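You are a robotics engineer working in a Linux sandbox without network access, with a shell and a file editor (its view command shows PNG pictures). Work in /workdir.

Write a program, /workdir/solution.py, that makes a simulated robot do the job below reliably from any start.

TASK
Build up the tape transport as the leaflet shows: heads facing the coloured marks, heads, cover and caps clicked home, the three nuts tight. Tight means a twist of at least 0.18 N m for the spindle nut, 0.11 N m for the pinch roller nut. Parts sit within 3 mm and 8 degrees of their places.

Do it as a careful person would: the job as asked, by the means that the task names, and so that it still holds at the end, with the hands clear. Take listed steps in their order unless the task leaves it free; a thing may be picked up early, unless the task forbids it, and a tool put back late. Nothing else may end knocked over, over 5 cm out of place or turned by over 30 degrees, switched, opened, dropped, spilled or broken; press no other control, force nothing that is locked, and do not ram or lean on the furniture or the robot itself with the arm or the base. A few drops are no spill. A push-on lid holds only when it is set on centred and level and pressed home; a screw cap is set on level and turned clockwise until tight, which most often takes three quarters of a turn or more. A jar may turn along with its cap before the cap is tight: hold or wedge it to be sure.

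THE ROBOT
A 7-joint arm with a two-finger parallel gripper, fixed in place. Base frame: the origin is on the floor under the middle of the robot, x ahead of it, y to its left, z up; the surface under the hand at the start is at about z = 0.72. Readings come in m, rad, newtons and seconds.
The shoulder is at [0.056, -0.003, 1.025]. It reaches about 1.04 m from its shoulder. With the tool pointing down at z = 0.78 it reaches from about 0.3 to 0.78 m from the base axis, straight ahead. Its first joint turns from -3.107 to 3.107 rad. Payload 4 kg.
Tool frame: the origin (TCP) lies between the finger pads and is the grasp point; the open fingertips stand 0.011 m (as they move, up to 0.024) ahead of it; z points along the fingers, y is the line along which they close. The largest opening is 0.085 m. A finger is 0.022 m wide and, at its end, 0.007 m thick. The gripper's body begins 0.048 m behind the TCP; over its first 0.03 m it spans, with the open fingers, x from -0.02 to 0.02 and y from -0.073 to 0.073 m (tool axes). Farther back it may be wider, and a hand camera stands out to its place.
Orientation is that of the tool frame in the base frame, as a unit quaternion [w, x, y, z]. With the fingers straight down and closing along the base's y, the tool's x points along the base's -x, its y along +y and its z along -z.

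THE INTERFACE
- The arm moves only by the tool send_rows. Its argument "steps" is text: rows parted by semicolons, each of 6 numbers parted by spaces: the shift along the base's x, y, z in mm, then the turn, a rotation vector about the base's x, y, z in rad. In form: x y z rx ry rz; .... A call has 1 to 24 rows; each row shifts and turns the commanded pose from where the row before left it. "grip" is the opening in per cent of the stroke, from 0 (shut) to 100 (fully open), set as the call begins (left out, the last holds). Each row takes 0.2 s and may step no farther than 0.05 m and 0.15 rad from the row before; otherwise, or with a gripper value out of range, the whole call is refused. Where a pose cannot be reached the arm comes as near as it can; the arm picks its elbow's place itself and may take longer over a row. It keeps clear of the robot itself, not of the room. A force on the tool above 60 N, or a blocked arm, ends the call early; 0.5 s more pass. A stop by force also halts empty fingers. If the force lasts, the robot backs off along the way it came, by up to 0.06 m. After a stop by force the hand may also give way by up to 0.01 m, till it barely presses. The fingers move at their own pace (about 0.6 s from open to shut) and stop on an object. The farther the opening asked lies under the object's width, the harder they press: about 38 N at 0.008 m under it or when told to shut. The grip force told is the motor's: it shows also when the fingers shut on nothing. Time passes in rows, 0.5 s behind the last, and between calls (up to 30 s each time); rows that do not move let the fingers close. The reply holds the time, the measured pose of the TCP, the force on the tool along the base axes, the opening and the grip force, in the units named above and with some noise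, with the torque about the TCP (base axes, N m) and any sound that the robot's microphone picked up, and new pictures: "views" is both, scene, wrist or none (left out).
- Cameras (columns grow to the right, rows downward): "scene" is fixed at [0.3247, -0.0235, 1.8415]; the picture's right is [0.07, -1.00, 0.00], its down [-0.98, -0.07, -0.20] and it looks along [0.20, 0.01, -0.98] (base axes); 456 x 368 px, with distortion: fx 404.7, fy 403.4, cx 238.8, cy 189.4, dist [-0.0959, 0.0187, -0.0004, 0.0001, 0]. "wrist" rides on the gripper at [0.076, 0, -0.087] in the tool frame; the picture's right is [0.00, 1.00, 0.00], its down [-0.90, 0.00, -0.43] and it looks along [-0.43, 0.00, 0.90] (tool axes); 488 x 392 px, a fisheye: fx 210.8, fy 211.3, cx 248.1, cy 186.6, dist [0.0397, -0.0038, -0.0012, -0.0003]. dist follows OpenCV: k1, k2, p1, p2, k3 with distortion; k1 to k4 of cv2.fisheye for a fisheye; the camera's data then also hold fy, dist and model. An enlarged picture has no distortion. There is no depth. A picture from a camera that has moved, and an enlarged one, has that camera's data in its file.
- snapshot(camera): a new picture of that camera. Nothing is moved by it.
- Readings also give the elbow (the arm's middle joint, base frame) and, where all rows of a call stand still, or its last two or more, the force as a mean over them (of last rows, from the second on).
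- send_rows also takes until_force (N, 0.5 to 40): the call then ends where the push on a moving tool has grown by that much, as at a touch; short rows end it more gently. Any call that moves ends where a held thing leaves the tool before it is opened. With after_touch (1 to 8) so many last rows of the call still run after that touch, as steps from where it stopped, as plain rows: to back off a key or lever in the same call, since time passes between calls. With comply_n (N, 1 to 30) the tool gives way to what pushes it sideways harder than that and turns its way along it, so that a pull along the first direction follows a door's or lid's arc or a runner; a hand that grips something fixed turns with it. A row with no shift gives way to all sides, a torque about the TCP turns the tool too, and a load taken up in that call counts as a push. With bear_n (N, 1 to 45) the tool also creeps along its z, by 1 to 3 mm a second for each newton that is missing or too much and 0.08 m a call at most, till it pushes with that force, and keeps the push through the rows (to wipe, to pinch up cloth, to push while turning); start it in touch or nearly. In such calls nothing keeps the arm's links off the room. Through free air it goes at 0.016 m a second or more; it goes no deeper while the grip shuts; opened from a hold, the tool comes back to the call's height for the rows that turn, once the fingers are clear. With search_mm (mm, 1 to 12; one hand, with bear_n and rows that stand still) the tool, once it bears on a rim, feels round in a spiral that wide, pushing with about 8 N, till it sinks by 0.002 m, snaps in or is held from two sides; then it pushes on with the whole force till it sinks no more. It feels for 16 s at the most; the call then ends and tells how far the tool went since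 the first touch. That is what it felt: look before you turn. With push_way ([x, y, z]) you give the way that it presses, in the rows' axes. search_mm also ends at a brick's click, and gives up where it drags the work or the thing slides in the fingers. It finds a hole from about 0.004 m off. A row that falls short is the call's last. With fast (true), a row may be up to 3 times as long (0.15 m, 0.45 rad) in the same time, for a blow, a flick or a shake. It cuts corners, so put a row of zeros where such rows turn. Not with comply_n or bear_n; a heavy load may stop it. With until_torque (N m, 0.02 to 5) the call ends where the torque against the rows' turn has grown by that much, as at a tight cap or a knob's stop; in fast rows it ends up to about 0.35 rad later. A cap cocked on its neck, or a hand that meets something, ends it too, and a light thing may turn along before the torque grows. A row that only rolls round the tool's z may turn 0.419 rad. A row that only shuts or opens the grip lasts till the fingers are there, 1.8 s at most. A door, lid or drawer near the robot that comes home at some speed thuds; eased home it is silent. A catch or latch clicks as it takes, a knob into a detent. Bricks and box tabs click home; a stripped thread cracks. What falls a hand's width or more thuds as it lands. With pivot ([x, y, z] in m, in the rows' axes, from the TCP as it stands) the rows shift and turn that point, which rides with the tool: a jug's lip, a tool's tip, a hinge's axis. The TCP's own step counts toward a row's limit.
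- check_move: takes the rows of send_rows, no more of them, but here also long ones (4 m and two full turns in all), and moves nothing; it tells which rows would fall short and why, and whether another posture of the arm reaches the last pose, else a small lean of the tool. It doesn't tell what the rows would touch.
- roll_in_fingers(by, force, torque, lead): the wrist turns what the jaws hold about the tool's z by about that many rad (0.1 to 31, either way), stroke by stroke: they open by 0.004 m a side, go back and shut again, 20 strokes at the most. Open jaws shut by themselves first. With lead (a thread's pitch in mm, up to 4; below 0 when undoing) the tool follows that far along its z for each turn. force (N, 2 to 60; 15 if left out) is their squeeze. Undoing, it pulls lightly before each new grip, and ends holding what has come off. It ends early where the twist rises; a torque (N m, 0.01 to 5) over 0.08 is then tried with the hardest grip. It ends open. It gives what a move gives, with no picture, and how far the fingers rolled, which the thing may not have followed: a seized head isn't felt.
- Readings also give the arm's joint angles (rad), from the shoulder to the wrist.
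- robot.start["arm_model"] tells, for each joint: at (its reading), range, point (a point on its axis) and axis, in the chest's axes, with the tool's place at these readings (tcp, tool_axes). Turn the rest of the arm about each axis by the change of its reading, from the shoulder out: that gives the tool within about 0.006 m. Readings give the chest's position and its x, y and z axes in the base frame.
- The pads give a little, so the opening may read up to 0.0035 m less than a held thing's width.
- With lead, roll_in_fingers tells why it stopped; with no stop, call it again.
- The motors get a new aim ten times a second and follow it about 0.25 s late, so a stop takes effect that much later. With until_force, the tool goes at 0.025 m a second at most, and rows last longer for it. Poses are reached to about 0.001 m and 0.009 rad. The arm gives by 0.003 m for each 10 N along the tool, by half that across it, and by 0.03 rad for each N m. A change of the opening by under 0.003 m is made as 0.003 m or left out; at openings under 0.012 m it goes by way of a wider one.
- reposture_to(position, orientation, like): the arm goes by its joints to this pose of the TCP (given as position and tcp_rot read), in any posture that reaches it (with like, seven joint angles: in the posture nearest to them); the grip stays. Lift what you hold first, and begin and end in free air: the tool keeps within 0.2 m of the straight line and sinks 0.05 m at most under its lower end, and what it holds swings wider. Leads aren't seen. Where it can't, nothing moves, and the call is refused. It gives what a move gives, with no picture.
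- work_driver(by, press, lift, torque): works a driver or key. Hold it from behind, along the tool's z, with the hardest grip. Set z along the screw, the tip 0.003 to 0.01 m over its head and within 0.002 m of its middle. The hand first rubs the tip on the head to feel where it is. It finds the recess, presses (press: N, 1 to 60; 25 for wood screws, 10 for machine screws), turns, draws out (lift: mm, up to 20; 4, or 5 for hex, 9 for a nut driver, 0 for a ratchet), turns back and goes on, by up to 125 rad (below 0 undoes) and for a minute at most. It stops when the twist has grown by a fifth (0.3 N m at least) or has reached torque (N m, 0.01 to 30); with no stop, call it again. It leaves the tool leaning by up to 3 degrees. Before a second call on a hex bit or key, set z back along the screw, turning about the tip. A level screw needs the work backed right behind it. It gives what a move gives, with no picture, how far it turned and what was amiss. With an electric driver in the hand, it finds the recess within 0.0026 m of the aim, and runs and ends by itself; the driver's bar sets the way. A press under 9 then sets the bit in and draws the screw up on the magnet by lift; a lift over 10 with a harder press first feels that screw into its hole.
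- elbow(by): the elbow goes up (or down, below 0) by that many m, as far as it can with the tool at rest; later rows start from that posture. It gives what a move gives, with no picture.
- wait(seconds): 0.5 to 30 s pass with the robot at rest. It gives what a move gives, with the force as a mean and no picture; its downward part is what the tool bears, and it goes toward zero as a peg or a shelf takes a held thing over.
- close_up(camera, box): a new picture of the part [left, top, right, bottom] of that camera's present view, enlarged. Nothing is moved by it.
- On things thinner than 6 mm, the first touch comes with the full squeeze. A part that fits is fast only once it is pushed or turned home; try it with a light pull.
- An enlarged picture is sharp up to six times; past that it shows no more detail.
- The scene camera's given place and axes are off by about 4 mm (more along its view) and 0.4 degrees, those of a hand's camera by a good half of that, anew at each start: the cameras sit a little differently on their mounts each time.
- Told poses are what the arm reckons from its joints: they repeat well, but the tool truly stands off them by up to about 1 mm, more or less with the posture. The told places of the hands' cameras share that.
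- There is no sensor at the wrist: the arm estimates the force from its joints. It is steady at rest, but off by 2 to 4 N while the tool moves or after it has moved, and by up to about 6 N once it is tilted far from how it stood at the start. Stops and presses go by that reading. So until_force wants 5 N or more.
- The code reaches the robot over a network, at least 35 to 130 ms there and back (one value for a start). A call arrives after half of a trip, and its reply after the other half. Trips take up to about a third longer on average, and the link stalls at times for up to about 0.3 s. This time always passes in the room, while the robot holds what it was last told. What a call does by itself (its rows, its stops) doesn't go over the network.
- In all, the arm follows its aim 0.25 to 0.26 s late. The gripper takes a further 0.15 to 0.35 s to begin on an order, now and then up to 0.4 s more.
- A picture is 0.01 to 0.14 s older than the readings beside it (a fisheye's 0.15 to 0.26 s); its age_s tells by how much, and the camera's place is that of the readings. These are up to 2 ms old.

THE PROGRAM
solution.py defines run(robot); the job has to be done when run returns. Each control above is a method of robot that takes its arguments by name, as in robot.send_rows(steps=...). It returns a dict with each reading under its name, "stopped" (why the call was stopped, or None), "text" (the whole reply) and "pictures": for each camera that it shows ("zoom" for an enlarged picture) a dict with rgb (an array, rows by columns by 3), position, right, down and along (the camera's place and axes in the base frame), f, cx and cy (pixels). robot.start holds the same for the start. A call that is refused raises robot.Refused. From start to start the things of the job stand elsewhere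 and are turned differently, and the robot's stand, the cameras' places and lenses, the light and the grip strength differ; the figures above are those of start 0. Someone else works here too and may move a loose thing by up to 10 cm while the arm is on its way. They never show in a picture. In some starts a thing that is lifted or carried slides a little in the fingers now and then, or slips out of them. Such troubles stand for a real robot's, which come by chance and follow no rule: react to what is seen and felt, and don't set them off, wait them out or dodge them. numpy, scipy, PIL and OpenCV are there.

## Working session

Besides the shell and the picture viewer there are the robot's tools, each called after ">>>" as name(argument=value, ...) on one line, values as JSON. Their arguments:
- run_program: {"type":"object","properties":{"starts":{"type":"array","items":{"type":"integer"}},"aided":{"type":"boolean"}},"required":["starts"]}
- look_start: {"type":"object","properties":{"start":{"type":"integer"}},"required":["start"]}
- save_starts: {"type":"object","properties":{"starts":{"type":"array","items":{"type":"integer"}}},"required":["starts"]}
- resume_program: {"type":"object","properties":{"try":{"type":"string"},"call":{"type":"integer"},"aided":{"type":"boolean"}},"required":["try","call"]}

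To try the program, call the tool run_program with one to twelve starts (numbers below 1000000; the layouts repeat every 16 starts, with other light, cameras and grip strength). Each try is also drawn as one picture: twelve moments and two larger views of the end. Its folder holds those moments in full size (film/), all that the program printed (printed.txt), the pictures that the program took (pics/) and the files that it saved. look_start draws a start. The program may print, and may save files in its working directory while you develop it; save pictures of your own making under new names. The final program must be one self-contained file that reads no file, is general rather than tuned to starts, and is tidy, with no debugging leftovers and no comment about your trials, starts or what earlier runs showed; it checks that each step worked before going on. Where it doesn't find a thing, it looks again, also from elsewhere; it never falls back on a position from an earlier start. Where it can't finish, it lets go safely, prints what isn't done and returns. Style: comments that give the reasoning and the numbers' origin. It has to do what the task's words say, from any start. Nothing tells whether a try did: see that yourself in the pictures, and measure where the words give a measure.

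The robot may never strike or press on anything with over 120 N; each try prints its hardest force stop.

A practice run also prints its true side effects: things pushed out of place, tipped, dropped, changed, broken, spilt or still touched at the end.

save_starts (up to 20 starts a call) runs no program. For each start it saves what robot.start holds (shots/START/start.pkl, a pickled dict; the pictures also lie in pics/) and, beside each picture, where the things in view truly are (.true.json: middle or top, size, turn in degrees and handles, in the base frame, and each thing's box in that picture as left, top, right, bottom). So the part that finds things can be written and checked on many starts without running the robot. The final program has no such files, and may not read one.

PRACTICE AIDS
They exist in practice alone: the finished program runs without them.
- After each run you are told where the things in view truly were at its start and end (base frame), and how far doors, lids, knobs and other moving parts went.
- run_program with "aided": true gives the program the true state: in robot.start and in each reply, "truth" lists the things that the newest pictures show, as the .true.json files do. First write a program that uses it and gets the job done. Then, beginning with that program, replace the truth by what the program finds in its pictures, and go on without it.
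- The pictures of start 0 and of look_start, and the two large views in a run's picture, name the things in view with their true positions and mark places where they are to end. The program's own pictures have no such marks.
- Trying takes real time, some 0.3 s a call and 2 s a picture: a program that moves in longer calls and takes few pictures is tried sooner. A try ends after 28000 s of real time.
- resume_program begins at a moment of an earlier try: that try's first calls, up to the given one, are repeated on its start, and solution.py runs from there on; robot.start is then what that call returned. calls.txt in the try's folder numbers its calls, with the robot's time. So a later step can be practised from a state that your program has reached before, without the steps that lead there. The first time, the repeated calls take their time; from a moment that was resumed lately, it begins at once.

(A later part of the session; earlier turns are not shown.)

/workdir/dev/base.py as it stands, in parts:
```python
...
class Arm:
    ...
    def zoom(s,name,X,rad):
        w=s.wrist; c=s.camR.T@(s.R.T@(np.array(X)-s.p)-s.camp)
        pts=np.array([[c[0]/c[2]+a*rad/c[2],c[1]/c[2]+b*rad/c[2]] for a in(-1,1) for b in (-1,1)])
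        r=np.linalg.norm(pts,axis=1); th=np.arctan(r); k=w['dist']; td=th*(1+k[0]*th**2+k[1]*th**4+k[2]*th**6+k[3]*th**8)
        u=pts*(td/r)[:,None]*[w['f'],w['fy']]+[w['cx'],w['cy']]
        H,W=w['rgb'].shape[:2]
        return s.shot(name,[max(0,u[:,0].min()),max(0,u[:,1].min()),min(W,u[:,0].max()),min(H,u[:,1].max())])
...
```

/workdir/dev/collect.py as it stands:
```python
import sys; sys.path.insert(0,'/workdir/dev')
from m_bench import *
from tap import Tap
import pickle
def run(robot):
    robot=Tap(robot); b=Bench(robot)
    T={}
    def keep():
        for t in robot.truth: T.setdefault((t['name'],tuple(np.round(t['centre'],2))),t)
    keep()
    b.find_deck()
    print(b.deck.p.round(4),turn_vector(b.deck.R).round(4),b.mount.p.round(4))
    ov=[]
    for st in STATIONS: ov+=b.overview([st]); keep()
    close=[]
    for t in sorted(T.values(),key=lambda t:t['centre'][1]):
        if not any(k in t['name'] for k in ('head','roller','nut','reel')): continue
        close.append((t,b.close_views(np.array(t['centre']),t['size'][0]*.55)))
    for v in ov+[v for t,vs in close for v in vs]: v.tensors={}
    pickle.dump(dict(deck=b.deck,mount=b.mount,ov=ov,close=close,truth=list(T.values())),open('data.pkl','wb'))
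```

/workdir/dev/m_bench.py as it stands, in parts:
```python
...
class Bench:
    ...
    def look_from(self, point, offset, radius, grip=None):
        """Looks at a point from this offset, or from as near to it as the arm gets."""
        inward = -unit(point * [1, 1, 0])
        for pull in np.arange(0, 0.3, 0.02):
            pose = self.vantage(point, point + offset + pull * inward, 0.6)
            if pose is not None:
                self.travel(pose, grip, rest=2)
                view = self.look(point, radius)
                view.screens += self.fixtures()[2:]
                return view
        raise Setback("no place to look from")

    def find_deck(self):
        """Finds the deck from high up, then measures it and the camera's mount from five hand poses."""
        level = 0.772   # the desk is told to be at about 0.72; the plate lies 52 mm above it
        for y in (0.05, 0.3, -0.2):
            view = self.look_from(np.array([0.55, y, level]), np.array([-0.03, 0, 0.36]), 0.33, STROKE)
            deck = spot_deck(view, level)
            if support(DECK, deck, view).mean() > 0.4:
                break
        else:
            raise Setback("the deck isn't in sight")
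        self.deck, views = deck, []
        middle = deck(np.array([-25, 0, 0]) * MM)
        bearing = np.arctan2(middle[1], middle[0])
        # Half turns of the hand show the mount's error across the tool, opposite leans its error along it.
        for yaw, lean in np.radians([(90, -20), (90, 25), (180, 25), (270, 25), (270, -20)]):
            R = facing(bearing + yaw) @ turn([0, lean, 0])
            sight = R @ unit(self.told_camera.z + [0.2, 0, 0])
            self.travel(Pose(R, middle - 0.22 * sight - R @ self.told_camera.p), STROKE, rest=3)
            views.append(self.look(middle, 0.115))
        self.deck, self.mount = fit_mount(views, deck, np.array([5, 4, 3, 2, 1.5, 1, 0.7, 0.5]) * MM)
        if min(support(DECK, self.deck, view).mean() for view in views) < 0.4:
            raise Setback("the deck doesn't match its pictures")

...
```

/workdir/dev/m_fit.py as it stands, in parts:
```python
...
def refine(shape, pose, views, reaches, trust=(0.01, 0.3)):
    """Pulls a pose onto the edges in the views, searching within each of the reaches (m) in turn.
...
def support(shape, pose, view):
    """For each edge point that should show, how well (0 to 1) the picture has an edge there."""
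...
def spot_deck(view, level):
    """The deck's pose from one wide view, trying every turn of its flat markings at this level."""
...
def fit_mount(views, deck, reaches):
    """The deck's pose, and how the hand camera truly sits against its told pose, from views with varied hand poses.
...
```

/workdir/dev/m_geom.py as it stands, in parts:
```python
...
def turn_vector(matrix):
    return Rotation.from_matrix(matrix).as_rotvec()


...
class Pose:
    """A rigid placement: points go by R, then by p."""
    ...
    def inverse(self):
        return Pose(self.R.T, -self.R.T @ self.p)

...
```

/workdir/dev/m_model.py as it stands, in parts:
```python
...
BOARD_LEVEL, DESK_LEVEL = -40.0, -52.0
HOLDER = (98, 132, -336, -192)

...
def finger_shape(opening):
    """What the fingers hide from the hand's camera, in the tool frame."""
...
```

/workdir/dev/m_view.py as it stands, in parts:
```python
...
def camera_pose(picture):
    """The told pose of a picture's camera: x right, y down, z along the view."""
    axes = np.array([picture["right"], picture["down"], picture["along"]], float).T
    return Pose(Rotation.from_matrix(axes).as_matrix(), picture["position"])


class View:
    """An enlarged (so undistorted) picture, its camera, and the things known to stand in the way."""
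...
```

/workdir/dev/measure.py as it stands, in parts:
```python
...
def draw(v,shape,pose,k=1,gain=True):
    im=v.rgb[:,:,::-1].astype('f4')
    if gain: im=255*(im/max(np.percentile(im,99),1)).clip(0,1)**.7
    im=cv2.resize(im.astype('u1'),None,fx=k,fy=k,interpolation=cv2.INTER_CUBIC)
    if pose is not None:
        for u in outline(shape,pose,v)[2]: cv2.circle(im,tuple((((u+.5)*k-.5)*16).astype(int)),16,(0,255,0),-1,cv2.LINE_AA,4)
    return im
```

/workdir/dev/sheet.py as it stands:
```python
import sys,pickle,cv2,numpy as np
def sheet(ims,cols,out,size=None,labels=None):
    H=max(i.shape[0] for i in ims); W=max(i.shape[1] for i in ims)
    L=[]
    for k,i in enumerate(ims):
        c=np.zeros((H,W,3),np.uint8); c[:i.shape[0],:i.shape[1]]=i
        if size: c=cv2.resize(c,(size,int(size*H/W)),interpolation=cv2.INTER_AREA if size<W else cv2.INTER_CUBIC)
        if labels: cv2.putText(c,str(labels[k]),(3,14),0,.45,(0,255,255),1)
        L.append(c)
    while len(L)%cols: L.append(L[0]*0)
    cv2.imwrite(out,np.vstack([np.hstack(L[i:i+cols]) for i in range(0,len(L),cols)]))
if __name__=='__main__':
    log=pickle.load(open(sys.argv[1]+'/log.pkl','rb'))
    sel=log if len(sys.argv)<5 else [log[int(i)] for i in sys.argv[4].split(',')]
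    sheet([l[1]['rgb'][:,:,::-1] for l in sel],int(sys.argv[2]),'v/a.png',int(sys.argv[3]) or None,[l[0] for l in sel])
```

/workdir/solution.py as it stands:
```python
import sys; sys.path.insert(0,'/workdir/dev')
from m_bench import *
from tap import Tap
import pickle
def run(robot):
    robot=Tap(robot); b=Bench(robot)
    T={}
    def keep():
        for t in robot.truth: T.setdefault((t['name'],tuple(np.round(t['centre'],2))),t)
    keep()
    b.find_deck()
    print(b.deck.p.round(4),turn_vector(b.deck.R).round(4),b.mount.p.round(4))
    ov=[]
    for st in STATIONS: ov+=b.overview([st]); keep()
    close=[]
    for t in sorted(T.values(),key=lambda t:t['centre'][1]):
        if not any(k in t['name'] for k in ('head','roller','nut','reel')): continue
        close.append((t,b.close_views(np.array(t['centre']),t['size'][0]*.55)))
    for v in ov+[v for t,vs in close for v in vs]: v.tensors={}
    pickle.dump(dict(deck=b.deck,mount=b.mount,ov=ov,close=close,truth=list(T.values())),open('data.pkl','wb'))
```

```bash
cd /workdir/dev; cat > t_deck.py <<'E'
import sys,json,glob
from measure import *
from m_bench import *
def load(fn):
    p=json.load(open(fn[:-4]+'.json')); p['rgb']=cv2.imread(fn)[:,:,::-1].copy(); return p
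ims=[]
for s in sys.argv[1:]:
    fs=sorted(glob.glob(f'/workdir/runs/009_start{s}/pics/*zoom.png'))[:6]
    P=[load(f) for f in fs]
    told=Pose(np.array([[0,1,0],[-.9,0,-.43],[-.43,0,.9]]).T,[.076,0,-.087]); told.R=Rotation.from_matrix(told.R).as_matrix()
    V=[View(p,camera_pose(p)) for p in P]
    for v in V: v.screens=[(finger_shape(.085),v.camera*told.inverse())]
    deck=spot_deck(V[0],.772); print(s,deck.p.round(4),turn_vector(deck.R).round(4),support(DECK,deck,V[0]).mean().round(2))
    deck,mount=fit_mount(V[1:],deck,np.array([5,4,3,2,1.5,1,.7,.5])*MM)
    print('  ',deck.p.round(4),turn_vector(deck.R).round(4),mount.p.round(4),turn_vector(mount.R).round(4),[support(DECK,deck,v).mean().round(2) for v in V[1:]])
    if s==sys.argv[1]: ims+=[draw(v,DECK,deck) for v in V]
sheet(ims,3,'/workdir/v/a.png',488)
E
python t_deck.py 3 5 12 13 15 0 7 8
```

```text
3 [0.5717 0.0411 0.7789] [0.0008 0.0007 0.001 ] 0.71
   [0.5738 0.0399 0.7739] [-0.0005  0.001  -0.0002] [ 0.0007 -0.0001  0.0041] [ 0.0024 -0.0022 -0.0011] [np.float64(0.36), np.float64(0.82), np.float64(0.82), np.float64(0.81), np.float64(0.83)]
5 [0.622  0.0856 0.7685] [0.0006 0.001  0.0018] 0.69
   [0.6228 0.0881 0.7693] [ 0.      0.0025 -0.0048] [ 0.0015 -0.0011 -0.0014] [ 0.0036 -0.0002  0.0045] [np.float64(0.37), np.float64(0.84), np.float64(0.81), np.float64(0.78), np.float64(0.8)]
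12 [0.5697 0.1415 0.7723] [ 0.0008  0.0009 -0.0018] 0.76
   [0.5725 0.1404 0.772 ] [ 0.0005  0.0005 -0.0007] [ 0.0006  0.0011 -0.0005] [-0.0047  0.002  -0.0012] [np.float64(0.74), np.float64(0.67), np.float64(0.17), np.float64(0.75), np.float64(0.81)]
13 [0.5691 0.1933 0.7762] [-0.0001  0.0011  0.0054] 0.75
   [0.5723 0.1912 0.7746] [ 0.0022  0.0001 -0.0081] [-0.0014  0.0012  0.0022] [ 0.0046 -0.0016  0.014 ] [np.float64(0.31), np.float64(0.85), np.float64(0.13), np.float64(0.8), np.float64(0.86)]
15 [0.6199 0.1351 0.7709] [-0.0009  0.0007  0.0017] 0.66
   [0.6214 0.1367 0.7729] [-0.0078  0.0041 -0.0033] [-0.0009  0.0022 -0.0003] [0.0068 0.0025 0.0042] [np.float64(0.75), np.float64(0.79), np.float64(0.11), np.float64(0.27), np.float64(0.37)]
0 [0.6236 0.0398 0.7707] [-0.0004  0.0007  0.0038] 0.6
   [0.6232 0.0396 0.7725] [ 0.001   0.0022 -0.0024] [-0.0006 -0.0001 -0.0018] [ 0.0005 -0.0021  0.0048] [np.float64(0.72), np.float64(0.78), np.float64(0.77), np.float64(0.76), np.float64(0.75)]
7 [0.5741 0.0393 0.7766] [-0.0007  0.0005 -0.0001] 0.72
   [0.5736 0.0395 0.7724] [-0.0005 -0.0013 -0.0022] [-0.0005 -0.0021  0.0021] [-0.0012  0.0008  0.0016] [np.float64(0.82), np.float64(0.87), np.float64(0.86), np.float64(0.86), np.float64(0.87)]
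8 [0.5705 0.0368 0.7736] [0.0007 0.001  0.0014] 0.67
   [0.5727 0.0391 0.7723] [ 0.0001  0.0026 -0.0024] [ 0.0029 -0.0009 -0.0001] [-0.0001 -0.002   0.0034] [np.float64(0.78), np.float64(0.85), np.float64(0.83), np.float64(0.83), np.float64(0.81)]
```

View /workdir/v/a.png

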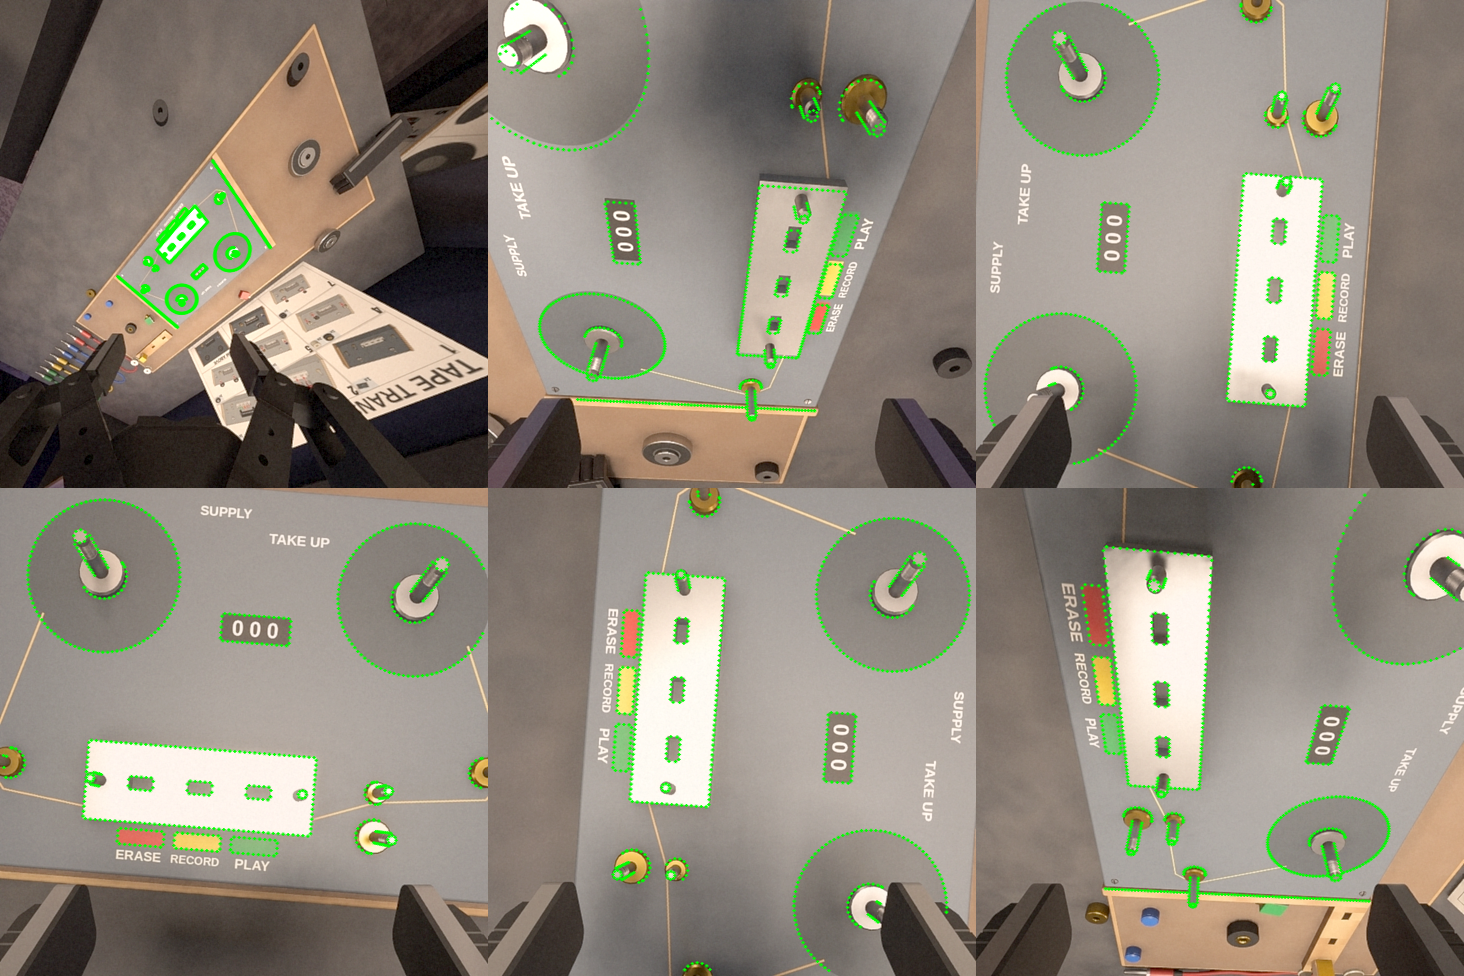

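```bash
cd /workdir/dev; cat > t_deck.py <<'E'
import sys,json,glob,time
from measure import *
from m_bench import *
def load(fn):
    p=json.load(open(fn[:-4]+'.json')); p['rgb']=cv2.imread(fn)[:,:,::-1].copy(); return p
ims=[]
for s in sys.argv[1:]:
    fs=sorted(glob.glob(f'/workdir/runs/009_start{s}/pics/*zoom.png'))[:6]
    P=[load(f) for f in fs]
    told=Pose(np.array([[0,1,0],[-.9,0,-.43],[-.43,0,.9]]).T,[.076,0,-.087]); told.R=Rotation.from_matrix(told.R).as_matrix()
    V=[View(p,camera_pose(p)) for p in P]
    for v in V: v.screens=[(finger_shape(.085),v.camera*told.inverse())]
    deck=spot_deck(V[0],.772); t=time.time()
    own=[refine(DECK,deck,[v],np.array([9,9,7,5,3,2,1.5,1,.7])*MM,(.01,.01)) for v in V[1:]]
    print(s,[float(support(DECK,d,v).mean().round(2)) for d,v in zip(own,V[1:])],time.time()-t)
    deck,mount=fit_mount(V[1:],deck,np.array([9,9,8,7,6,5,4,3,2,1.5,1,.7,.5,.5])*MM)
    print('  ',deck.p.round(4),turn_vector(deck.R).round(4),mount.p.round(4),turn_vector(mount.R).round(4),[float(support(DECK,deck,v).mean().round(2)) for v in V[1:]],time.time()-t)
E
python t_deck.py 3 5 12 13 15 0 7 8 2 10 11 14
```

```text
3 [0.82, 0.84, 0.85, 0.85, 0.84] 0.37363553047180176
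   [0.5738 0.0395 0.7728] [ 0.0004  0.0003 -0.0015] [0.0008 0.0001 0.0053] [ 0.0033 -0.0027  0.0004] [0.81, 0.84, 0.85, 0.85, 0.84] 0.7809679508209229
5 [0.79, 0.84, 0.83, 0.78, 0.81] 0.36956214904785156
   [0.6227 0.0889 0.7716] [-0.0001  0.0026 -0.0041] [ 0.0015 -0.001  -0.004 ] [ 0.0036 -0.0002  0.0038] [0.79, 0.83, 0.82, 0.79, 0.81] 0.7639203071594238
12 [0.85, 0.87, 0.88, 0.86, 0.87] 0.36603355407714844
   [0.5729 0.1404 0.7728] [ 0.0008  0.0001 -0.0017] [ 0.0006  0.0019 -0.0014] [-0.0041  0.0014  0.0003] [0.85, 0.88, 0.88, 0.85, 0.87] 0.7877254486083984
13 [0.84, 0.88, 0.88, 0.86, 0.87] 0.375018835067749
   [0.5727 0.1903 0.7729] [-0.0013  0.0018 -0.0001] [-0.002   0.0014  0.0042] [0.0011 0.0001 0.0056] [0.84, 0.88, 0.88, 0.85, 0.87] 0.78775954246521
15 [0.81, 0.83, 0.83, 0.81, 0.82] 0.38968634605407715
   [0.6216 0.1395 0.7733] [-0.001   0.0042 -0.0019] [-0.0015  0.0037 -0.0002] [0.0011 0.0022 0.0027] [0.8, 0.83, 0.83, 0.8, 0.82] 0.833904504776001
0 [0.72, 0.78, 0.77, 0.76, 0.74] 0.397540807723999
   [0.6232 0.0396 0.7725] [ 0.001   0.0022 -0.0024] [-0.0006 -0.0001 -0.0018] [ 0.0005 -0.0022  0.0048] [0.72, 0.78, 0.77, 0.76, 0.75] 0.8439128398895264
7 [0.82, 0.88, 0.86, 0.87, 0.87] 0.3997166156768799
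   [0.5736 0.0395 0.7724] [-0.0005 -0.0013 -0.0022] [-0.0005 -0.0021  0.0021] [-0.0012  0.0008  0.0016] [0.82, 0.87, 0.86, 0.86, 0.87] 0.8341586589813232
8 [0.79, 0.85, 0.83, 0.82, 0.81] 0.39778709411621094
   [0.5727 0.0391 0.7723] [ 0.0002  0.0026 -0.0023] [ 0.003  -0.0009 -0.0002] [-0.0001 -0.002   0.0033] [0.79, 0.85, 0.83, 0.83, 0.81] 0.8479743003845215
2 [0.85, 0.87, 0.87, 0.86, 0.87] 0.40743494033813477
   [0.5734 0.0898 0.7725] [-0.0007  0.0013 -0.002 ] [-0.0018 -0.0026 -0.0004] [-0.0012  0.0026 -0.0039] [0.85, 0.87, 0.87, 0.86, 0.87] 0.8259782791137695
10 [0.8, 0.84, 0.86, 0.81, 0.84] 0.38612985610961914
   [0.5722 0.2395 0.7725] [-0.0003  0.0018 -0.0016] [0.0004 0.0002 0.0007] [0.0009 0.0028 0.0017] [0.8, 0.84, 0.85, 0.81, 0.84] 0.8074743747711182
11 [0.83, 0.87, 0.88, 0.86, 0.87] 0.39577698707580566
   [0.5733 0.0388 0.7721] [-0.0011  0.0022 -0.0019] [-0.0005  0.0001  0.0009] [ 0.0047 -0.0041  0.0055] [0.83, 0.87, 0.88, 0.85, 0.87] 0.8469135761260986
14 [0.81, 0.84, 0.85, 0.8, 0.84] 0.42181921005249023
   [0.5739 0.2403 0.7725] [ 0.0007  0.0008 -0.0016] [0.0002 0.     0.0007] [-0.001  -0.0014  0.0082] [0.81, 0.84, 0.85, 0.8, 0.84] 0.8806517124176025
```

```bash
cd /workdir/dev; python - <<'E'
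s=open('m_bench.py').read()
s=s.replace("np.array([5, 4, 3, 2, 1.5, 1, 0.7, 0.5]) * MM)","np.array([9, 9, 8, 7, 6, 5, 4, 3, 2, 1.5, 1, 0.7, 0.5, 0.5]) * MM)")
s=s.replace("for pull in np.arange(0, 0.3, 0.02):","for pull in sorted(np.arange(-0.14, 0.3, 0.02), key=abs):")
open('m_bench.py','w').write(s)
s=open('m_model.py').read()
s=s.replace("HOLDER = (98, 132, -336, -192)","HOLDER = (98, 132, -346, -200)")
open('m_model.py','w').write(s)
E
cp collect.py ../solution.py
```

```text
(no output)
```

>>> run_program(starts=[18,19,20,21,22,25,28,29,31], aided=true)

```text
start 18: the program ran to its end; ended at 190 s after 131 calls; force stops 0; side effects: none; picture: runs/010_start18/film.png
truly, at the start (base frame, m): reel table middle [0.76, 0.427, 0.74], turned 88.0 degrees; guide roller middle [0.619, -0.216, 0.74], turned -44.0 degrees; reel table middle [0.55, 0.481, 0.736], turned -52.0 degrees; guide roller middle [0.572, -0.3, 0.734], turned 171.0 degrees; pinch roller middle [0.754, -0.258, 0.74], turned 3.0 degrees; erase head middle [0.732, -0.007, 0.741], turned 101.0 degrees; record head middle [0.756, -0.206, 0.741], turned 172.0 degrees; play head middle [0.642, -0.136, 0.741], turned 2.0 degrees; head cover middle [0.698, 0.365, 0.746], turned -90.0 degrees; spindle nut middle [0.548, 0.363, 0.738], turned -5.0 degrees; roller cap middle [0.513, -0.21, 0.738], turned 62.0 degrees; spindle nut middle [0.491, 0.399, 0.738], turned -171.0 degrees; roller cap middle [0.315, -0.159, 0.726], turned -164.0 degrees; pinch roller nut middle [0.391, -0.112, 0.727], turned 144.0 degrees; tape transport middle [0.573, 0.09, 0.767], turned -90.0 degrees; brown work board middle [0.613, 0.09, 0.731], turned -90.0 degrees
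truly, at the end (base frame, m): reel table middle [0.76, 0.427, 0.74], turned 88.0 degrees; guide roller middle [0.619, -0.216, 0.74], turned -44.0 degrees; reel table middle [0.55, 0.481, 0.736], turned -52.0 degrees; guide roller middle [0.572, -0.3, 0.734], turned 171.0 degrees; pinch roller middle [0.754, -0.258, 0.74], turned 3.0 degrees; erase head middle [0.732, -0.007, 0.741], turned 101.0 degrees; record head middle [0.756, -0.206, 0.741], turned 172.0 degrees; play head middle [0.642, -0.136, 0.741], turned 2.0 degrees; head cover middle [0.698, 0.365, 0.746], turned -90.0 degrees; spindle nut middle [0.548, 0.363, 0.738], turned -5.0 degrees; spindle nut middle [0.491, 0.399, 0.738], turned -171.0 degrees; roller cap middle [0.315, -0.159, 0.726], turned -164.0 degrees; pinch roller nut middle [0.391, -0.112, 0.727], turned 144.0 degrees; tape transport middle [0.573, 0.09, 0.767], turned -90.0 degrees; brown work board middle [0.613, 0.09, 0.731], turned -90.0 degrees
[0.5732 0.0877 0.7729] [-0.0032  0.0016 -0.0022] [-0.0019  0.0025 -0.0007]

start 19: the program ran to its end; ended at 188 s after 128 calls; force stops 0; side effects: none; picture: runs/010_start19/film.png
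truly, at the start (base frame, m): reel table middle [0.779, 0.307, 0.738], turned 118.0 degrees; guide roller middle [0.743, -0.331, 0.74], turned 38.0 degrees; reel table middle [0.594, 0.332, 0.74], turned -31.0 degrees; guide roller middle [0.685, -0.332, 0.74], turned -114.0 degrees; pinch roller middle [0.591, -0.231, 0.74], turned 88.0 degrees; erase head middle [0.752, 0.085, 0.741], turned -46.0 degrees; record head middle [0.687, -0.286, 0.749], turned -90.0 degrees; play head middle [0.609, -0.163, 0.741], turned 104.0 degrees; head cover middle [0.68, 0.417, 0.744], turned -88.0 degrees; spindle nut middle [0.345, 0.179, 0.727], turned 142.0 degrees; roller cap middle [0.495, -0.209, 0.738], turned 155.0 degrees; spindle nut middle [0.48, 0.373, 0.738], turned 127.0 degrees; roller cap middle [0.472, -0.292, 0.738], turned -50.0 degrees; pinch roller nut middle [0.438, -0.226, 0.727], turned -177.0 degrees; red synthesiser plug middle [0.491, -0.364, 0.727], turned -90.0 degrees; red synthesiser plug middle [0.491, -0.406, 0.727], turned -90.0 degrees
truly, at the end (base frame, m): reel table middle [0.779, 0.307, 0.738], turned 118.0 degrees; guide roller middle [0.743, -0.331, 0.74], turned 38.0 degrees; reel table middle [0.594, 0.332, 0.74], turned -31.0 degrees; guide roller middle [0.685, -0.332, 0.74], turned -114.0 degrees; pinch roller middle [0.591, -0.231, 0.74], turned 88.0 degrees; erase head middle [0.752, 0.085, 0.741], turned -46.0 degrees; record head middle [0.687, -0.286, 0.749], turned -90.0 degrees; play head middle [0.609, -0.163, 0.741], turned 104.0 degrees; head cover middle [0.68, 0.417, 0.744], turned -88.0 degrees; spindle nut middle [0.345, 0.179, 0.727], turned 142.0 degrees; roller cap middle [0.495, -0.209, 0.738], turned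 155.0 degrees; spindle nut middle [0.48, 0.373, 0.738], turned 127.0 degrees; roller cap middle [0.472, -0.292, 0.738], turned -50.0 degrees; pinch roller nut middle [0.438, -0.226, 0.727], turned -177.0 degrees; microphone leaflet middle [0.889, 0.721, 0.743], turned -90.0 degrees; tape transport middle [0.573, 0.04, 0.767], turned -90.0 degrees
[0.5729 0.0398 0.7723] [-0.0008  0.001  -0.0008] [ 0.0008 -0.0023  0.0023]

start 20: the program ran to its end; ended at 182 s after 130 calls; force stops 0; side effects: none; picture: runs/010_start20/film.png
truly, at the start (base frame, m): reel table middle [0.766, 0.466, 0.74], turned 150.0 degrees; guide roller middle [0.603, -0.02, 0.74], turned -90.0 degrees; reel table middle [0.706, 0.564, 0.74], turned -92.0 degrees; guide roller middle [0.749, -0.153, 0.74], turned -72.0 degrees; pinch roller middle [0.616, -0.202, 0.736], turned -151.0 degrees; erase head middle [0.731, 0.064, 0.741], turned -53.0 degrees; record head middle [0.524, -0.178, 0.741], turned -74.0 degrees; play head middle [0.71, 0.164, 0.741], turned 82.0 degrees; head cover middle [0.643, 0.434, 0.746], turned 40.0 degrees; spindle nut middle [0.551, 0.432, 0.738], turned 119.0 degrees; roller cap middle [0.422, -0.07, 0.726], turned 85.0 degrees; spindle nut middle [0.482, 0.542, 0.738], turned 83.0 degrees; roller cap middle [0.484, -0.015, 0.738], turned 89.0 degrees; pinch roller nut middle [0.557, -0.084, 0.738], turned -172.0 degrees; tape transport middle [0.573, 0.19, 0.767], turned -90.0 degrees; brown work board middle [0.613, 0.19, 0.731], turned -90.0 degrees
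truly, at the end (base frame, m): reel table middle [0.766, 0.466, 0.74], turned 150.0 degrees; guide roller middle [0.603, -0.02, 0.74], turned -90.0 degrees; reel table middle [0.706, 0.564, 0.74], turned -92.0 degrees; guide roller middle [0.749, -0.153, 0.74], turned -72.0 degrees; pinch roller middle [0.616, -0.202, 0.736], turned -151.0 degrees; erase head middle [0.731, 0.064, 0.741], turned -53.0 degrees; record head middle [0.524, -0.178, 0.741], turned -74.0 degrees; play head middle [0.71, 0.164, 0.741], turned 82.0 degrees; head cover middle [0.643, 0.434, 0.746], turned 40.0 degrees; spindle nut middle [0.551, 0.432, 0.738], turned 119.0 degrees; roller cap middle [0.422, -0.07, 0.726], turned 85.0 degrees; spindle nut middle [0.482, 0.542, 0.738], turned 83.0 degrees; roller cap middle [0.484, -0.015, 0.738], turned 89.0 degrees; pinch roller nut middle [0.557, -0.084, 0.738], turned -172.0 degrees; tape transport leaflet middle [0.886, 0.19, 0.853], turned -90.0 degrees; brown work board middle [0.613, 0.19, 0.731], turned -90.0 degrees
[0.5733 0.1905 0.7727] [ 0.0008  0.0013 -0.0024] [-0.0005 -0.0001  0.0033]

start 21: the program crashed; ended at 55 s after 31 calls; force stops 0; side effects: none; picture: runs/010_start21/film.png
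truly, at the start (base frame, m): reel table middle [0.512, 0.474, 0.739], turned 103.0 degrees; guide roller middle [0.577, -0.281, 0.74], turned -145.0 degrees; reel table middle [0.694, 0.349, 0.74], turned -92.0 degrees; guide roller middle [0.653, -0.183, 0.74], turned -90.0 degrees; pinch roller middle [0.792, -0.281, 0.74], turned -19.0 degrees; erase head middle [0.789, -0.002, 0.741], turned 72.0 degrees; record head middle [0.811, -0.2, 0.741], turned -117.0 degrees; play head middle [0.784, -0.094, 0.741], turned -61.0 degrees; head cover middle [0.786, 0.427, 0.746], turned -79.0 degrees; spindle nut middle [0.469, 0.33, 0.727], turned -67.0 degrees; roller cap middle [0.435, -0.231, 0.726], turned -84.0 degrees; spindle nut middle [0.527, 0.397, 0.738], turned 17.0 degrees; roller cap middle [0.519, -0.103, 0.738], turned 147.0 degrees; pinch roller nut middle [0.49, -0.146, 0.727], turned 77.0 degrees; tape transport middle [0.623, 0.09, 0.767], turned -90.0 degrees; brown work board middle [0.663, 0.09, 0.731], turned -90.0 degrees
truly, at the end (base frame, m): reel table middle [0.512, 0.474, 0.739], turned 103.0 degrees; guide roller middle [0.577, -0.281, 0.74], turned -145.0 degrees; reel table middle [0.694, 0.349, 0.74], turned -92.0 degrees; guide roller middle [0.653, -0.183, 0.74], turned -90.0 degrees; pinch roller middle [0.792, -0.281, 0.74], turned -19.0 degrees; erase head middle [0.789, -0.002, 0.741], turned 72.0 degrees; record head middle [0.811, -0.2, 0.741], turned -117.0 degrees; play head middle [0.784, -0.094, 0.741], turned -61.0 degrees; head cover middle [0.786, 0.427, 0.746], turned -79.0 degrees; spindle nut middle [0.469, 0.33, 0.727], turned -67.0 degrees; roller cap middle [0.435, -0.231, 0.726], turned -84.0 degrees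; spindle nut middle [0.527, 0.397, 0.738], turned 17.0 degrees; roller cap middle [0.519, -0.103, 0.738], turned 147.0 degrees; pinch roller nut middle [0.49, -0.146, 0.727], turned 77.0 degrees; tape transport leaflet middle [0.936, 0.09, 0.853], turned -90.0 degrees; tape transport middle [0.623, 0.09, 0.767], turned -90.0 degrees
[0.6225 0.0893 0.773 ] [ 0.0004  0.0017 -0.0033] [ 0.0001 -0.0011 -0.0056]
Traceback (most recent call last):
  File "solution.py", line 14, in run
    for st in STATIONS: ov+=b.overview([st]); keep()
                            ~~~~~~~~~~^^^^^^
  File "/workdir/dev/m_bench.py", line 139, in overview
    return [self.look_from(self.deck(np.array([x, y, BOARD_LEVEL]) * MM), np.array([-0.02, 0, 0.33]), 0.19, 0.012)
            ~~~~~~~~~~~~~~^^^^^^^^^^^^^^^^^^^^^^^^^^^^^^^^^^^^^^^^^^^^^^^^^^^^^^^^^^^^^^^^^^^^^^^^^^^^^^^^^^^^^^^^
  File "/workdir/dev/m_bench.py", line 108, in look_from
    self.travel(pose, grip, rest=2)
    ~~~~~~~~~~~^^^^^^^^^^^^^^^^^^^^
  File "/workdir/dev/m_bench.py", line 64, in travel
    raise Setback(f"the hand didn't arrive ({stopped})")
m_arm.Setback: the hand didn't arrive (None)

start 22: the program ran to its end; ended at 193 s after 130 calls; force stops 0; side effects: none; picture: runs/010_start22/film.png
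truly, at the start (base frame, m): reel table middle [0.613, 0.268, 0.74], turned -90.0 degrees; guide roller middle [0.632, -0.249, 0.74], turned 170.0 degrees; reel table middle [0.616, 0.436, 0.735], turned 112.0 degrees; guide roller middle [0.72, -0.327, 0.74], turned 0.0 degrees; pinch roller middle [0.653, -0.332, 0.74], turned -116.0 degrees; erase head middle [0.763, -0.192, 0.741], turned -135.0 degrees; record head middle [0.75, -0.259, 0.741], turned -90.0 degrees; play head middle [0.618, -0.182, 0.741], turned 46.0 degrees; head cover middle [0.689, 0.279, 0.746], turned -81.0 degrees; spindle nut middle [0.414, 0.237, 0.727], turned 108.0 degrees; roller cap middle [0.485, -0.173, 0.738], turned 32.0 degrees; spindle nut middle [0.578, 0.36, 0.738], turned 102.0 degrees; roller cap middle [0.376, -0.251, 0.726], turned 87.0 degrees; pinch roller nut middle [0.521, -0.276, 0.738], turned 170.0 degrees; tape transport middle [0.573, 0.04, 0.767], turned -90.0 degrees; brown work board middle [0.613, 0.04, 0.731], turned -90.0 degrees
truly, at the end (base frame, m): reel table middle [0.613, 0.268, 0.74], turned -90.0 degrees; guide roller middle [0.632, -0.249, 0.74], turned 170.0 degrees; reel table middle [0.616, 0.436, 0.735], turned 112.0 degrees; guide roller middle [0.72, -0.327, 0.74], turned 0.0 degrees; pinch roller middle [0.653, -0.332, 0.74], turned -116.0 degrees; erase head middle [0.763, -0.192, 0.741], turned -135.0 degrees; record head middle [0.75, -0.259, 0.741], turned -90.0 degrees; play head middle [0.618, -0.182, 0.741], turned 46.0 degrees; head cover middle [0.689, 0.279, 0.746], turned -81.0 degrees; spindle nut middle [0.414, 0.237, 0.727], turned 108.0 degrees; roller cap middle [0.485, -0.173, 0.738], turned 32.0 degrees; spindle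 nut middle [0.578, 0.36, 0.738], turned 102.0 degrees; roller cap middle [0.376, -0.251, 0.726], turned 87.0 degrees; pinch roller nut middle [0.521, -0.276, 0.738], turned 170.0 degrees; tape transport middle [0.573, 0.04, 0.767], turned -90.0 degrees; brown work board middle [0.613, 0.04, 0.731], turned -90.0 degrees
[0.5738 0.0392 0.7725] [ 0.0011 -0.0008 -0.0048] [0.0019 0.0024 0.001 ]

start 25: the program ran to its end; ended at 180 s after 129 calls; force stops 0; side effects: none; picture: runs/010_start25/film.png
truly, at the start (base frame, m): reel table middle [0.613, 0.368, 0.74], turned -90.0 degrees; guide roller middle [0.599, -0.202, 0.74], turned 15.0 degrees; reel table middle [0.58, 0.515, 0.74], turned 116.0 degrees; guide roller middle [0.733, -0.143, 0.74], turned 164.0 degrees; pinch roller middle [0.759, -0.202, 0.74], turned -14.0 degrees; erase head middle [0.758, -0.054, 0.741], turned -107.0 degrees; record head middle [0.715, -0.227, 0.741], turned -102.0 degrees; play head middle [0.734, -0.002, 0.741], turned -50.0 degrees; head cover middle [0.708, 0.472, 0.746], turned 55.0 degrees; spindle nut middle [0.462, 0.388, 0.738], turned -112.0 degrees; roller cap middle [0.481, -0.063, 0.738], turned 142.0 degrees; spindle nut middle [0.486, 0.46, 0.738], turned 32.0 degrees; roller cap middle [0.491, -0.128, 0.738], turned 22.0 degrees; pinch roller nut middle [0.548, -0.14, 0.738], turned 102.0 degrees; red synthesiser plug middle [0.491, -0.264, 0.727], turned -90.0 degrees; red synthesiser plug middle [0.491, -0.306, 0.727], turned -90.0 degrees
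truly, at the end (base frame, m): reel table middle [0.613, 0.368, 0.74], turned -90.0 degrees; guide roller middle [0.599, -0.202, 0.74], turned 15.0 degrees; reel table middle [0.58, 0.515, 0.74], turned 116.0 degrees; guide roller middle [0.733, -0.143, 0.74], turned 164.0 degrees; pinch roller middle [0.759, -0.202, 0.74], turned -14.0 degrees; erase head middle [0.758, -0.054, 0.741], turned -107.0 degrees; record head middle [0.715, -0.227, 0.741], turned -102.0 degrees; play head middle [0.734, -0.002, 0.741], turned -50.0 degrees; head cover middle [0.708, 0.472, 0.746], turned 55.0 degrees; spindle nut middle [0.462, 0.388, 0.738], turned -112.0 degrees; roller cap middle [0.481, -0.063, 0.738], turned 142.0 degrees; spindle nut middle [0.486, 0.46, 0.738], turned 32.0 degrees; roller cap middle [0.491, -0.128, 0.738], turned 22.0 degrees; pinch roller nut middle [0.548, -0.14, 0.738], turned 102.0 degrees; tape transport middle [0.573, 0.14, 0.767], turned -90.0 degrees; brown work board middle [0.613, 0.14, 0.731], turned -90.0 degrees
[0.5722 0.1408 0.7724] [0.0001 0.0024 0.0003] [0.0014 0.0016 0.0013]

start 28: the program ran to its end; ended at 197 s after 132 calls; force stops 0; side effects: none; picture: runs/010_start28/film.png
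truly, at the start (base frame, m): reel table middle [0.64, 0.358, 0.74], turned 143.0 degrees; guide roller middle [0.603, -0.07, 0.74], turned -90.0 degrees; reel table middle [0.669, 0.527, 0.738], turned -175.0 degrees; guide roller middle [0.73, -0.191, 0.74], turned -39.0 degrees; pinch roller middle [0.629, -0.15, 0.74], turned 111.0 degrees; erase head middle [0.76, -0.018, 0.741], turned 97.0 degrees; record head middle [0.465, -0.236, 0.741], turned -87.0 degrees; play head middle [0.795, -0.131, 0.731], turned -2.0 degrees; head cover middle [0.779, 0.426, 0.744], turned 161.0 degrees; spindle nut middle [0.55, 0.378, 0.738], turned -5.0 degrees; roller cap middle [0.335, -0.135, 0.726], turned 30.0 degrees; spindle nut middle [0.44, 0.491, 0.732], turned 44.0 degrees; roller cap middle [0.44, -0.17, 0.726], turned 110.0 degrees; pinch roller nut middle [0.378, -0.084, 0.727], turned 174.0 degrees; red synthesiser plug middle [0.491, -0.306, 0.727], turned -90.0 degrees; red synthesiser plug middle [0.491, -0.264, 0.727], turned -90.0 degrees
truly, at the end (base frame, m): reel table middle [0.64, 0.358, 0.74], turned 143.0 degrees; guide roller middle [0.603, -0.07, 0.74], turned -90.0 degrees; reel table middle [0.669, 0.527, 0.738], turned -175.0 degrees; guide roller middle [0.73, -0.191, 0.74], turned -39.0 degrees; pinch roller middle [0.629, -0.15, 0.74], turned 111.0 degrees; erase head middle [0.76, -0.018, 0.741], turned 97.0 degrees; record head middle [0.465, -0.236, 0.741], turned -87.0 degrees; play head middle [0.795, -0.131, 0.731], turned -2.0 degrees; head cover middle [0.779, 0.426, 0.744], turned 161.0 degrees; spindle nut middle [0.55, 0.378, 0.738], turned -5.0 degrees; roller cap middle [0.335, -0.135, 0.726], turned 30.0 degrees;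 spindle nut middle [0.44, 0.491, 0.732], turned 44.0 degrees; roller cap middle [0.44, -0.17, 0.726], turned 110.0 degrees; pinch roller nut middle [0.378, -0.084, 0.727], turned 174.0 degrees; tape transport middle [0.573, 0.14, 0.767], turned -90.0 degrees; brown work board middle [0.613, 0.14, 0.731], turned -90.0 degrees
[0.5738 0.1397 0.7728] [ 0.0005  0.0016 -0.0026] [0.0053 0.0003 0.0024]

start 29: the program ran to its end; ended at 182 s after 129 calls; force stops 0; side effects: none; picture: runs/010_start29/film.png
truly, at the start (base frame, m): reel table middle [0.612, 0.446, 0.74], turned 3.0 degrees; guide roller middle [0.481, -0.183, 0.74], turned 62.0 degrees; reel table middle [0.596, 0.562, 0.74], turned 20.0 degrees; guide roller middle [0.783, -0.118, 0.734], turned 124.0 degrees; pinch roller middle [0.574, -0.178, 0.74], turned 16.0 degrees; erase head middle [0.717, 0.105, 0.741], turned 79.0 degrees; record head middle [0.654, -0.172, 0.741], turned 133.0 degrees; play head middle [0.726, 0.0, 0.741], turned -77.0 degrees; head cover middle [0.731, 0.43, 0.746], turned -111.0 degrees; spindle nut middle [0.551, 0.391, 0.738], turned -151.0 degrees; roller cap middle [0.455, -0.041, 0.738], turned -61.0 degrees; spindle nut middle [0.47, 0.499, 0.738], turned 22.0 degrees; roller cap middle [0.459, -0.119, 0.738], turned -163.0 degrees; pinch roller nut middle [0.499, -0.049, 0.738], turned 144.0 degrees; red synthesiser plug middle [0.491, -0.214, 0.727], turned -90.0 degrees; red synthesiser plug middle [0.491, -0.256, 0.727], turned -90.0 degrees
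truly, at the end (base frame, m): reel table middle [0.612, 0.446, 0.74], turned 3.0 degrees; guide roller middle [0.481, -0.183, 0.74], turned 62.0 degrees; reel table middle [0.596, 0.562, 0.74], turned 20.0 degrees; guide roller middle [0.783, -0.118, 0.734], turned 124.0 degrees; pinch roller middle [0.574, -0.178, 0.74], turned 16.0 degrees; erase head middle [0.717, 0.105, 0.741], turned 79.0 degrees; record head middle [0.654, -0.172, 0.741], turned 133.0 degrees; play head middle [0.726, 0.0, 0.741], turned -77.0 degrees; head cover middle [0.731, 0.43, 0.746], turned -111.0 degrees; spindle nut middle [0.551, 0.391, 0.738], turned -151.0 degrees; roller cap middle [0.455, -0.041, 0.738], turned -61.0 degrees; spindle nut middle [0.47, 0.499, 0.738], turned 22.0 degrees; roller cap middle [0.459, -0.119, 0.738], turned -163.0 degrees; pinch roller nut middle [0.499, -0.049, 0.738], turned 144.0 degrees; tape transport middle [0.573, 0.19, 0.767], turned -90.0 degrees; brown work board middle [0.613, 0.19, 0.731], turned -90.0 degrees
[0.5742 0.1892 0.7717] [-0.0006 -0.     -0.0032] [ 0.0013  0.0005 -0.0034]

start 31: the program ran to its end; ended at 178 s after 129 calls; force stops 0; side effects: none; picture: runs/010_start31/film.png
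truly, at the start (base frame, m): reel table middle [0.663, 0.368, 0.74], turned -90.0 degrees; guide roller middle [0.646, -0.117, 0.74], turned -93.0 degrees; reel table middle [0.648, 0.471, 0.74], turned 46.0 degrees; guide roller middle [0.668, -0.206, 0.74], turned -135.0 degrees; pinch roller middle [0.786, -0.147, 0.74], turned -59.0 degrees; erase head middle [0.711, -0.051, 0.741], turned -24.0 degrees; record head middle [0.557, -0.249, 0.736], turned -90.0 degrees; play head middle [0.768, -0.044, 0.741], turned 97.0 degrees; head cover middle [0.839, 0.433, 0.743], turned 8.0 degrees; spindle nut middle [0.515, 0.384, 0.738], turned -134.0 degrees; roller cap middle [0.489, -0.18, 0.726], turned 58.0 degrees; spindle nut middle [0.492, 0.493, 0.733], turned -131.0 degrees; roller cap middle [0.507, -0.102, 0.738], turned -58.0 degrees; pinch roller nut middle [0.608, -0.184, 0.738], turned -53.0 degrees; tape transport middle [0.623, 0.14, 0.767], turned -90.0 degrees; brown work board middle [0.663, 0.14, 0.731], turned -90.0 degrees
truly, at the end (base frame, m): reel table middle [0.663, 0.368, 0.74], turned -90.0 degrees; guide roller middle [0.646, -0.117, 0.74], turned -93.0 degrees; reel table middle [0.648, 0.471, 0.74], turned 46.0 degrees; guide roller middle [0.668, -0.206, 0.74], turned -135.0 degrees; pinch roller middle [0.786, -0.147, 0.74], turned -59.0 degrees; erase head middle [0.711, -0.051, 0.741], turned -24.0 degrees; record head middle [0.557, -0.249, 0.736], turned -90.0 degrees; play head middle [0.768, -0.044, 0.741], turned 97.0 degrees; head cover middle [0.839, 0.433, 0.743], turned 8.0 degrees; spindle nut middle [0.515, 0.384, 0.738], turned -134.0 degrees; roller cap middle [0.489, -0.18, 0.726], turned 58.0 degrees; spindle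 nut middle [0.492, 0.493, 0.733], turned -131.0 degrees; roller cap middle [0.507, -0.102, 0.738], turned -58.0 degrees; pinch roller nut middle [0.608, -0.184, 0.738], turned -53.0 degrees
[0.623  0.1394 0.7726] [ 0.0002  0.0006 -0.0013] [ 0.0026 -0.0011  0.0024]
```

```bash
cd /workdir; tail -n 6 runs/010_start21/log.txt | cut -c1-420; cat dev/t_hand.py; python - <<'E'
import pickle
d=pickle.load(open('/workdir/shots/0/start.pkl','rb'))
print(d['arm_model']); print(d['text'][-900:])
E
```

```text
26 [27s cpu0.0] close_up {'camera': 'wrist', 'box': [147, 0, 403, 196]}
27 [28s cpu0.0] send_rows {'grip': 14.12, 'n': 11, 'd': [-44.91, 245.65, -4.1, -0.07, -0.0, 0.78]} -> [0.4431, 0.1684, 0.9882] F[-1.1, -1.8, -2.1] w0.012 g0.1 j7=-2.793 
28 [29s cpu0.0] close_up {'camera': 'wrist', 'box': [152, 0, 404, 201]}
29 [30s cpu0.0] send_rows {'grip': 14.12, 'n': 9, 'd': [198.11, -9.92, 2.7, 0.05, 0.01, -0.25]} -> [0.6415, 0.1578, 0.9902] F[-1.3, -0.4, -1.0] w0.012 g0.0 j7=-2.84 
30 [30s cpu0.0] close_up {'camera': 'wrist', 'box': [147, 0, 404, 196]}
31 [31s cpu0.0] send_rows {'grip': 14.12, 'n': 7, 'd': [143.05, 9.66, -9.65, -0.15, -0.02, 0.5]} -> [0.7698, 0.1667, 0.9817] F[-1.9, -1.7, -1.1] w0.012 g0.0 j7=-2.217 out of reach, approached as far as the arm can: row 5 (row 5: joint 1 at its end (1 is at the shoulder); short by 0.014 m and 0.052 rad)
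from measure import *
from m_model import *
L=pickle.load(open('/workdir/runs/007_start6/log.pkl','rb'))
ims=[]; deck=Pose(p=[.573,.04,.7725])
for i,l in enumerate(L):
    v=View(l[1],camera_pose(l[1])); im=draw(v,None,None)
    if i<6:
        B=hand_balls(l[6]); P=Pose(l[3],l[2])(B[:,:3]); m=np.zeros(im.shape[:2],'u1')
        for p,r in zip(P,B[:,3]): cv2.circle(m,tuple(v.project(p).astype(int)),int(r*v.scale(p)),1,-1)
        cv2.drawContours(im,cv2.findContours(m,cv2.RETR_LIST,cv2.CHAIN_APPROX_NONE)[0],-1,(0,255,0),1)
    else:
        for s,p in ((LEAFLET,deck*LEAFLET_ON_DECK),(BOARD,deck),(DECK,deck)):
            for u in outline(s,p,v)[2]: cv2.circle(im,tuple(u.round().astype(int)),1,(0,255,0),-1)
    ims.append(im)
sheet(ims,3,'/workdir/v/a.png')
{'at': [-0.88593, 0.25796, 0.00105, 1.43571, -0.00052, 1.44775, -2.25409], 'range': [[-3.05433, 3.05433], [-2.19911, 2.19911], [-3.05433, 3.05433], [0.03491, 2.53073], [-3.05433, 3.05433], [-2.04204, 2.04204], [-3.05433, 3.05433]], 'point': [[0.06, 0.0, -0.1284], [0.0558, -0.0034, 0.0], [0.0849, -0.049, 0.2034], [0.1238, -0.0866, 0.4068], [0.2594, -0.2429, 0.3813], [0.3259, -0.3243, 0.3683], [0.3261, -0.3241, 0.2008]], 'axis': [[0.0, 0.0, 1.0], [0.7745, 0.6325, 0.0], [-0.1614, 0.1976, -0.9669], [0.7752, 0.6318, -0.0003], [-0.627, 0.7693, 0.1227], [0.7752, 0.6317, 0.0002], [-0.0002, -0.0001, 1.0]], 'slides': [False, False, False, False, False, False, False], 'tcp': [0.3261, -0.3241, 0.0588], 'tool_axes': [[-1.0, -0.0005, -0.0002], [-0.0005, 1.0, 0.0001], [0.0002, 0.0001, -1.0]]}
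time: 0.0
position: [0.326, -0.3244, 1.0835]
tcp_rot: [0.0, 0.0, 1.0, 0.0]
contact_force: [0.0, 0.0, 0.0]
wrist_torque: [0.0, 0.0, 0.0]
gripper_width: 0.0852
grasp_force: 0.0
joint angles: [-0.887, 0.258, 0.002, 1.436, 0.0, 1.449, -2.253]
elbow: [0.124, -0.0869, 1.4319]
chest position: [0.0, -0.0001, 1.0249]
chest axes: [[1.0, -0.0004, 0.0], [0.0004, 1.0, 0.0], [0.0, 0.0, 1.0]]
```

```bash
cd /workdir; head -c 700 runs/010_start21/calls.txt; echo; cut -c1-200 runs/010_start21/log.txt | grep send_rows | awk '{print $1,$(NF-6),$(NF-5),$(NF-4),$(NF-3),$NF}' | head -30; ls runs/010_start21/film
```

```text
1 2.4 s send_rows
2 2.4 s close_up
3 8.9 s send_rows
4 11.0 s send_rows
5 11.1 s close_up
6 14.3 s send_rows
7 14.3 s close_up
8 19.3 s send_rows
9 19.3 s close_up
10 24.7 s send_rows
11 24.7 s close_up
12 28.5 s send_rows
13 28.5 s close_up
14 34.5 s send_rows
15 35.5 s send_rows
16 35.5 s close_up
17 38.5 s send_rows
18 38.5 s close_up
19 40.9 s send_rows
20 41.0 s close_up
21 43.3 s send_rows
22 43.4 s close_up
23 45.5 s send_rows
24 45.5 s close_up
25 47.7 s send_rows
26 47.8 s close_up
27 50.5 s send_rows
28 50.6 s close_up
29 53.0 s send_rows
30 53.0 s close_up
31 55.0 s send_rows

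1 1.0442] F[0.2, -1.4, -0.3] j7=1.833
3 0.9216] F[-0.1, -0.5, 0.1] j7=-0.887
4 0.8969] F[0.0, -2.0, -1.2] j7=-1.52
6 j7=-2.578 out of reach, far
8 0.874] F[-0.7, 0.4, 0.6] j7=-1.365
10 0.8731] F[-1.4, -1.5, -1.3] j7=1.035
12 0.8954] F[-0.5, -1.3, 0.2] j7=0.642
14 0.9608] F[-0.4, -1.9, -0.8] j7=-0.56
15 0.96] F[0.2, -2.7, -0.4] j7=-0.56
17 0.9622] F[-2.0, -2.0, -0.5] j7=-1.367
19 0.967] F[-0.8, -1.3, -1.3] j7=-1.265
21 0.9702] F[-1.3, -2.0, -1.3] j7=-1.693
23 0.9792] F[-0.4, -1.7, 0.0] j7=-2.484
25 0.9921] F[0.5, -0.9, -0.6] j7=-3.014
27 0.9882] F[-1.1, -1.8, -2.1] j7=-2.793
29 0.9902] F[-1.3, -0.4, -1.0] j7=-2.84
31 out of reach, approached a
00_0s.png
01_9s.png
02_14s.png
03_14s.png
04_19s.png
05_25s.png
06_35s.png
07_41s.png
08_48s.png
09_48s.png
10_53s.png
11_55s.png
```

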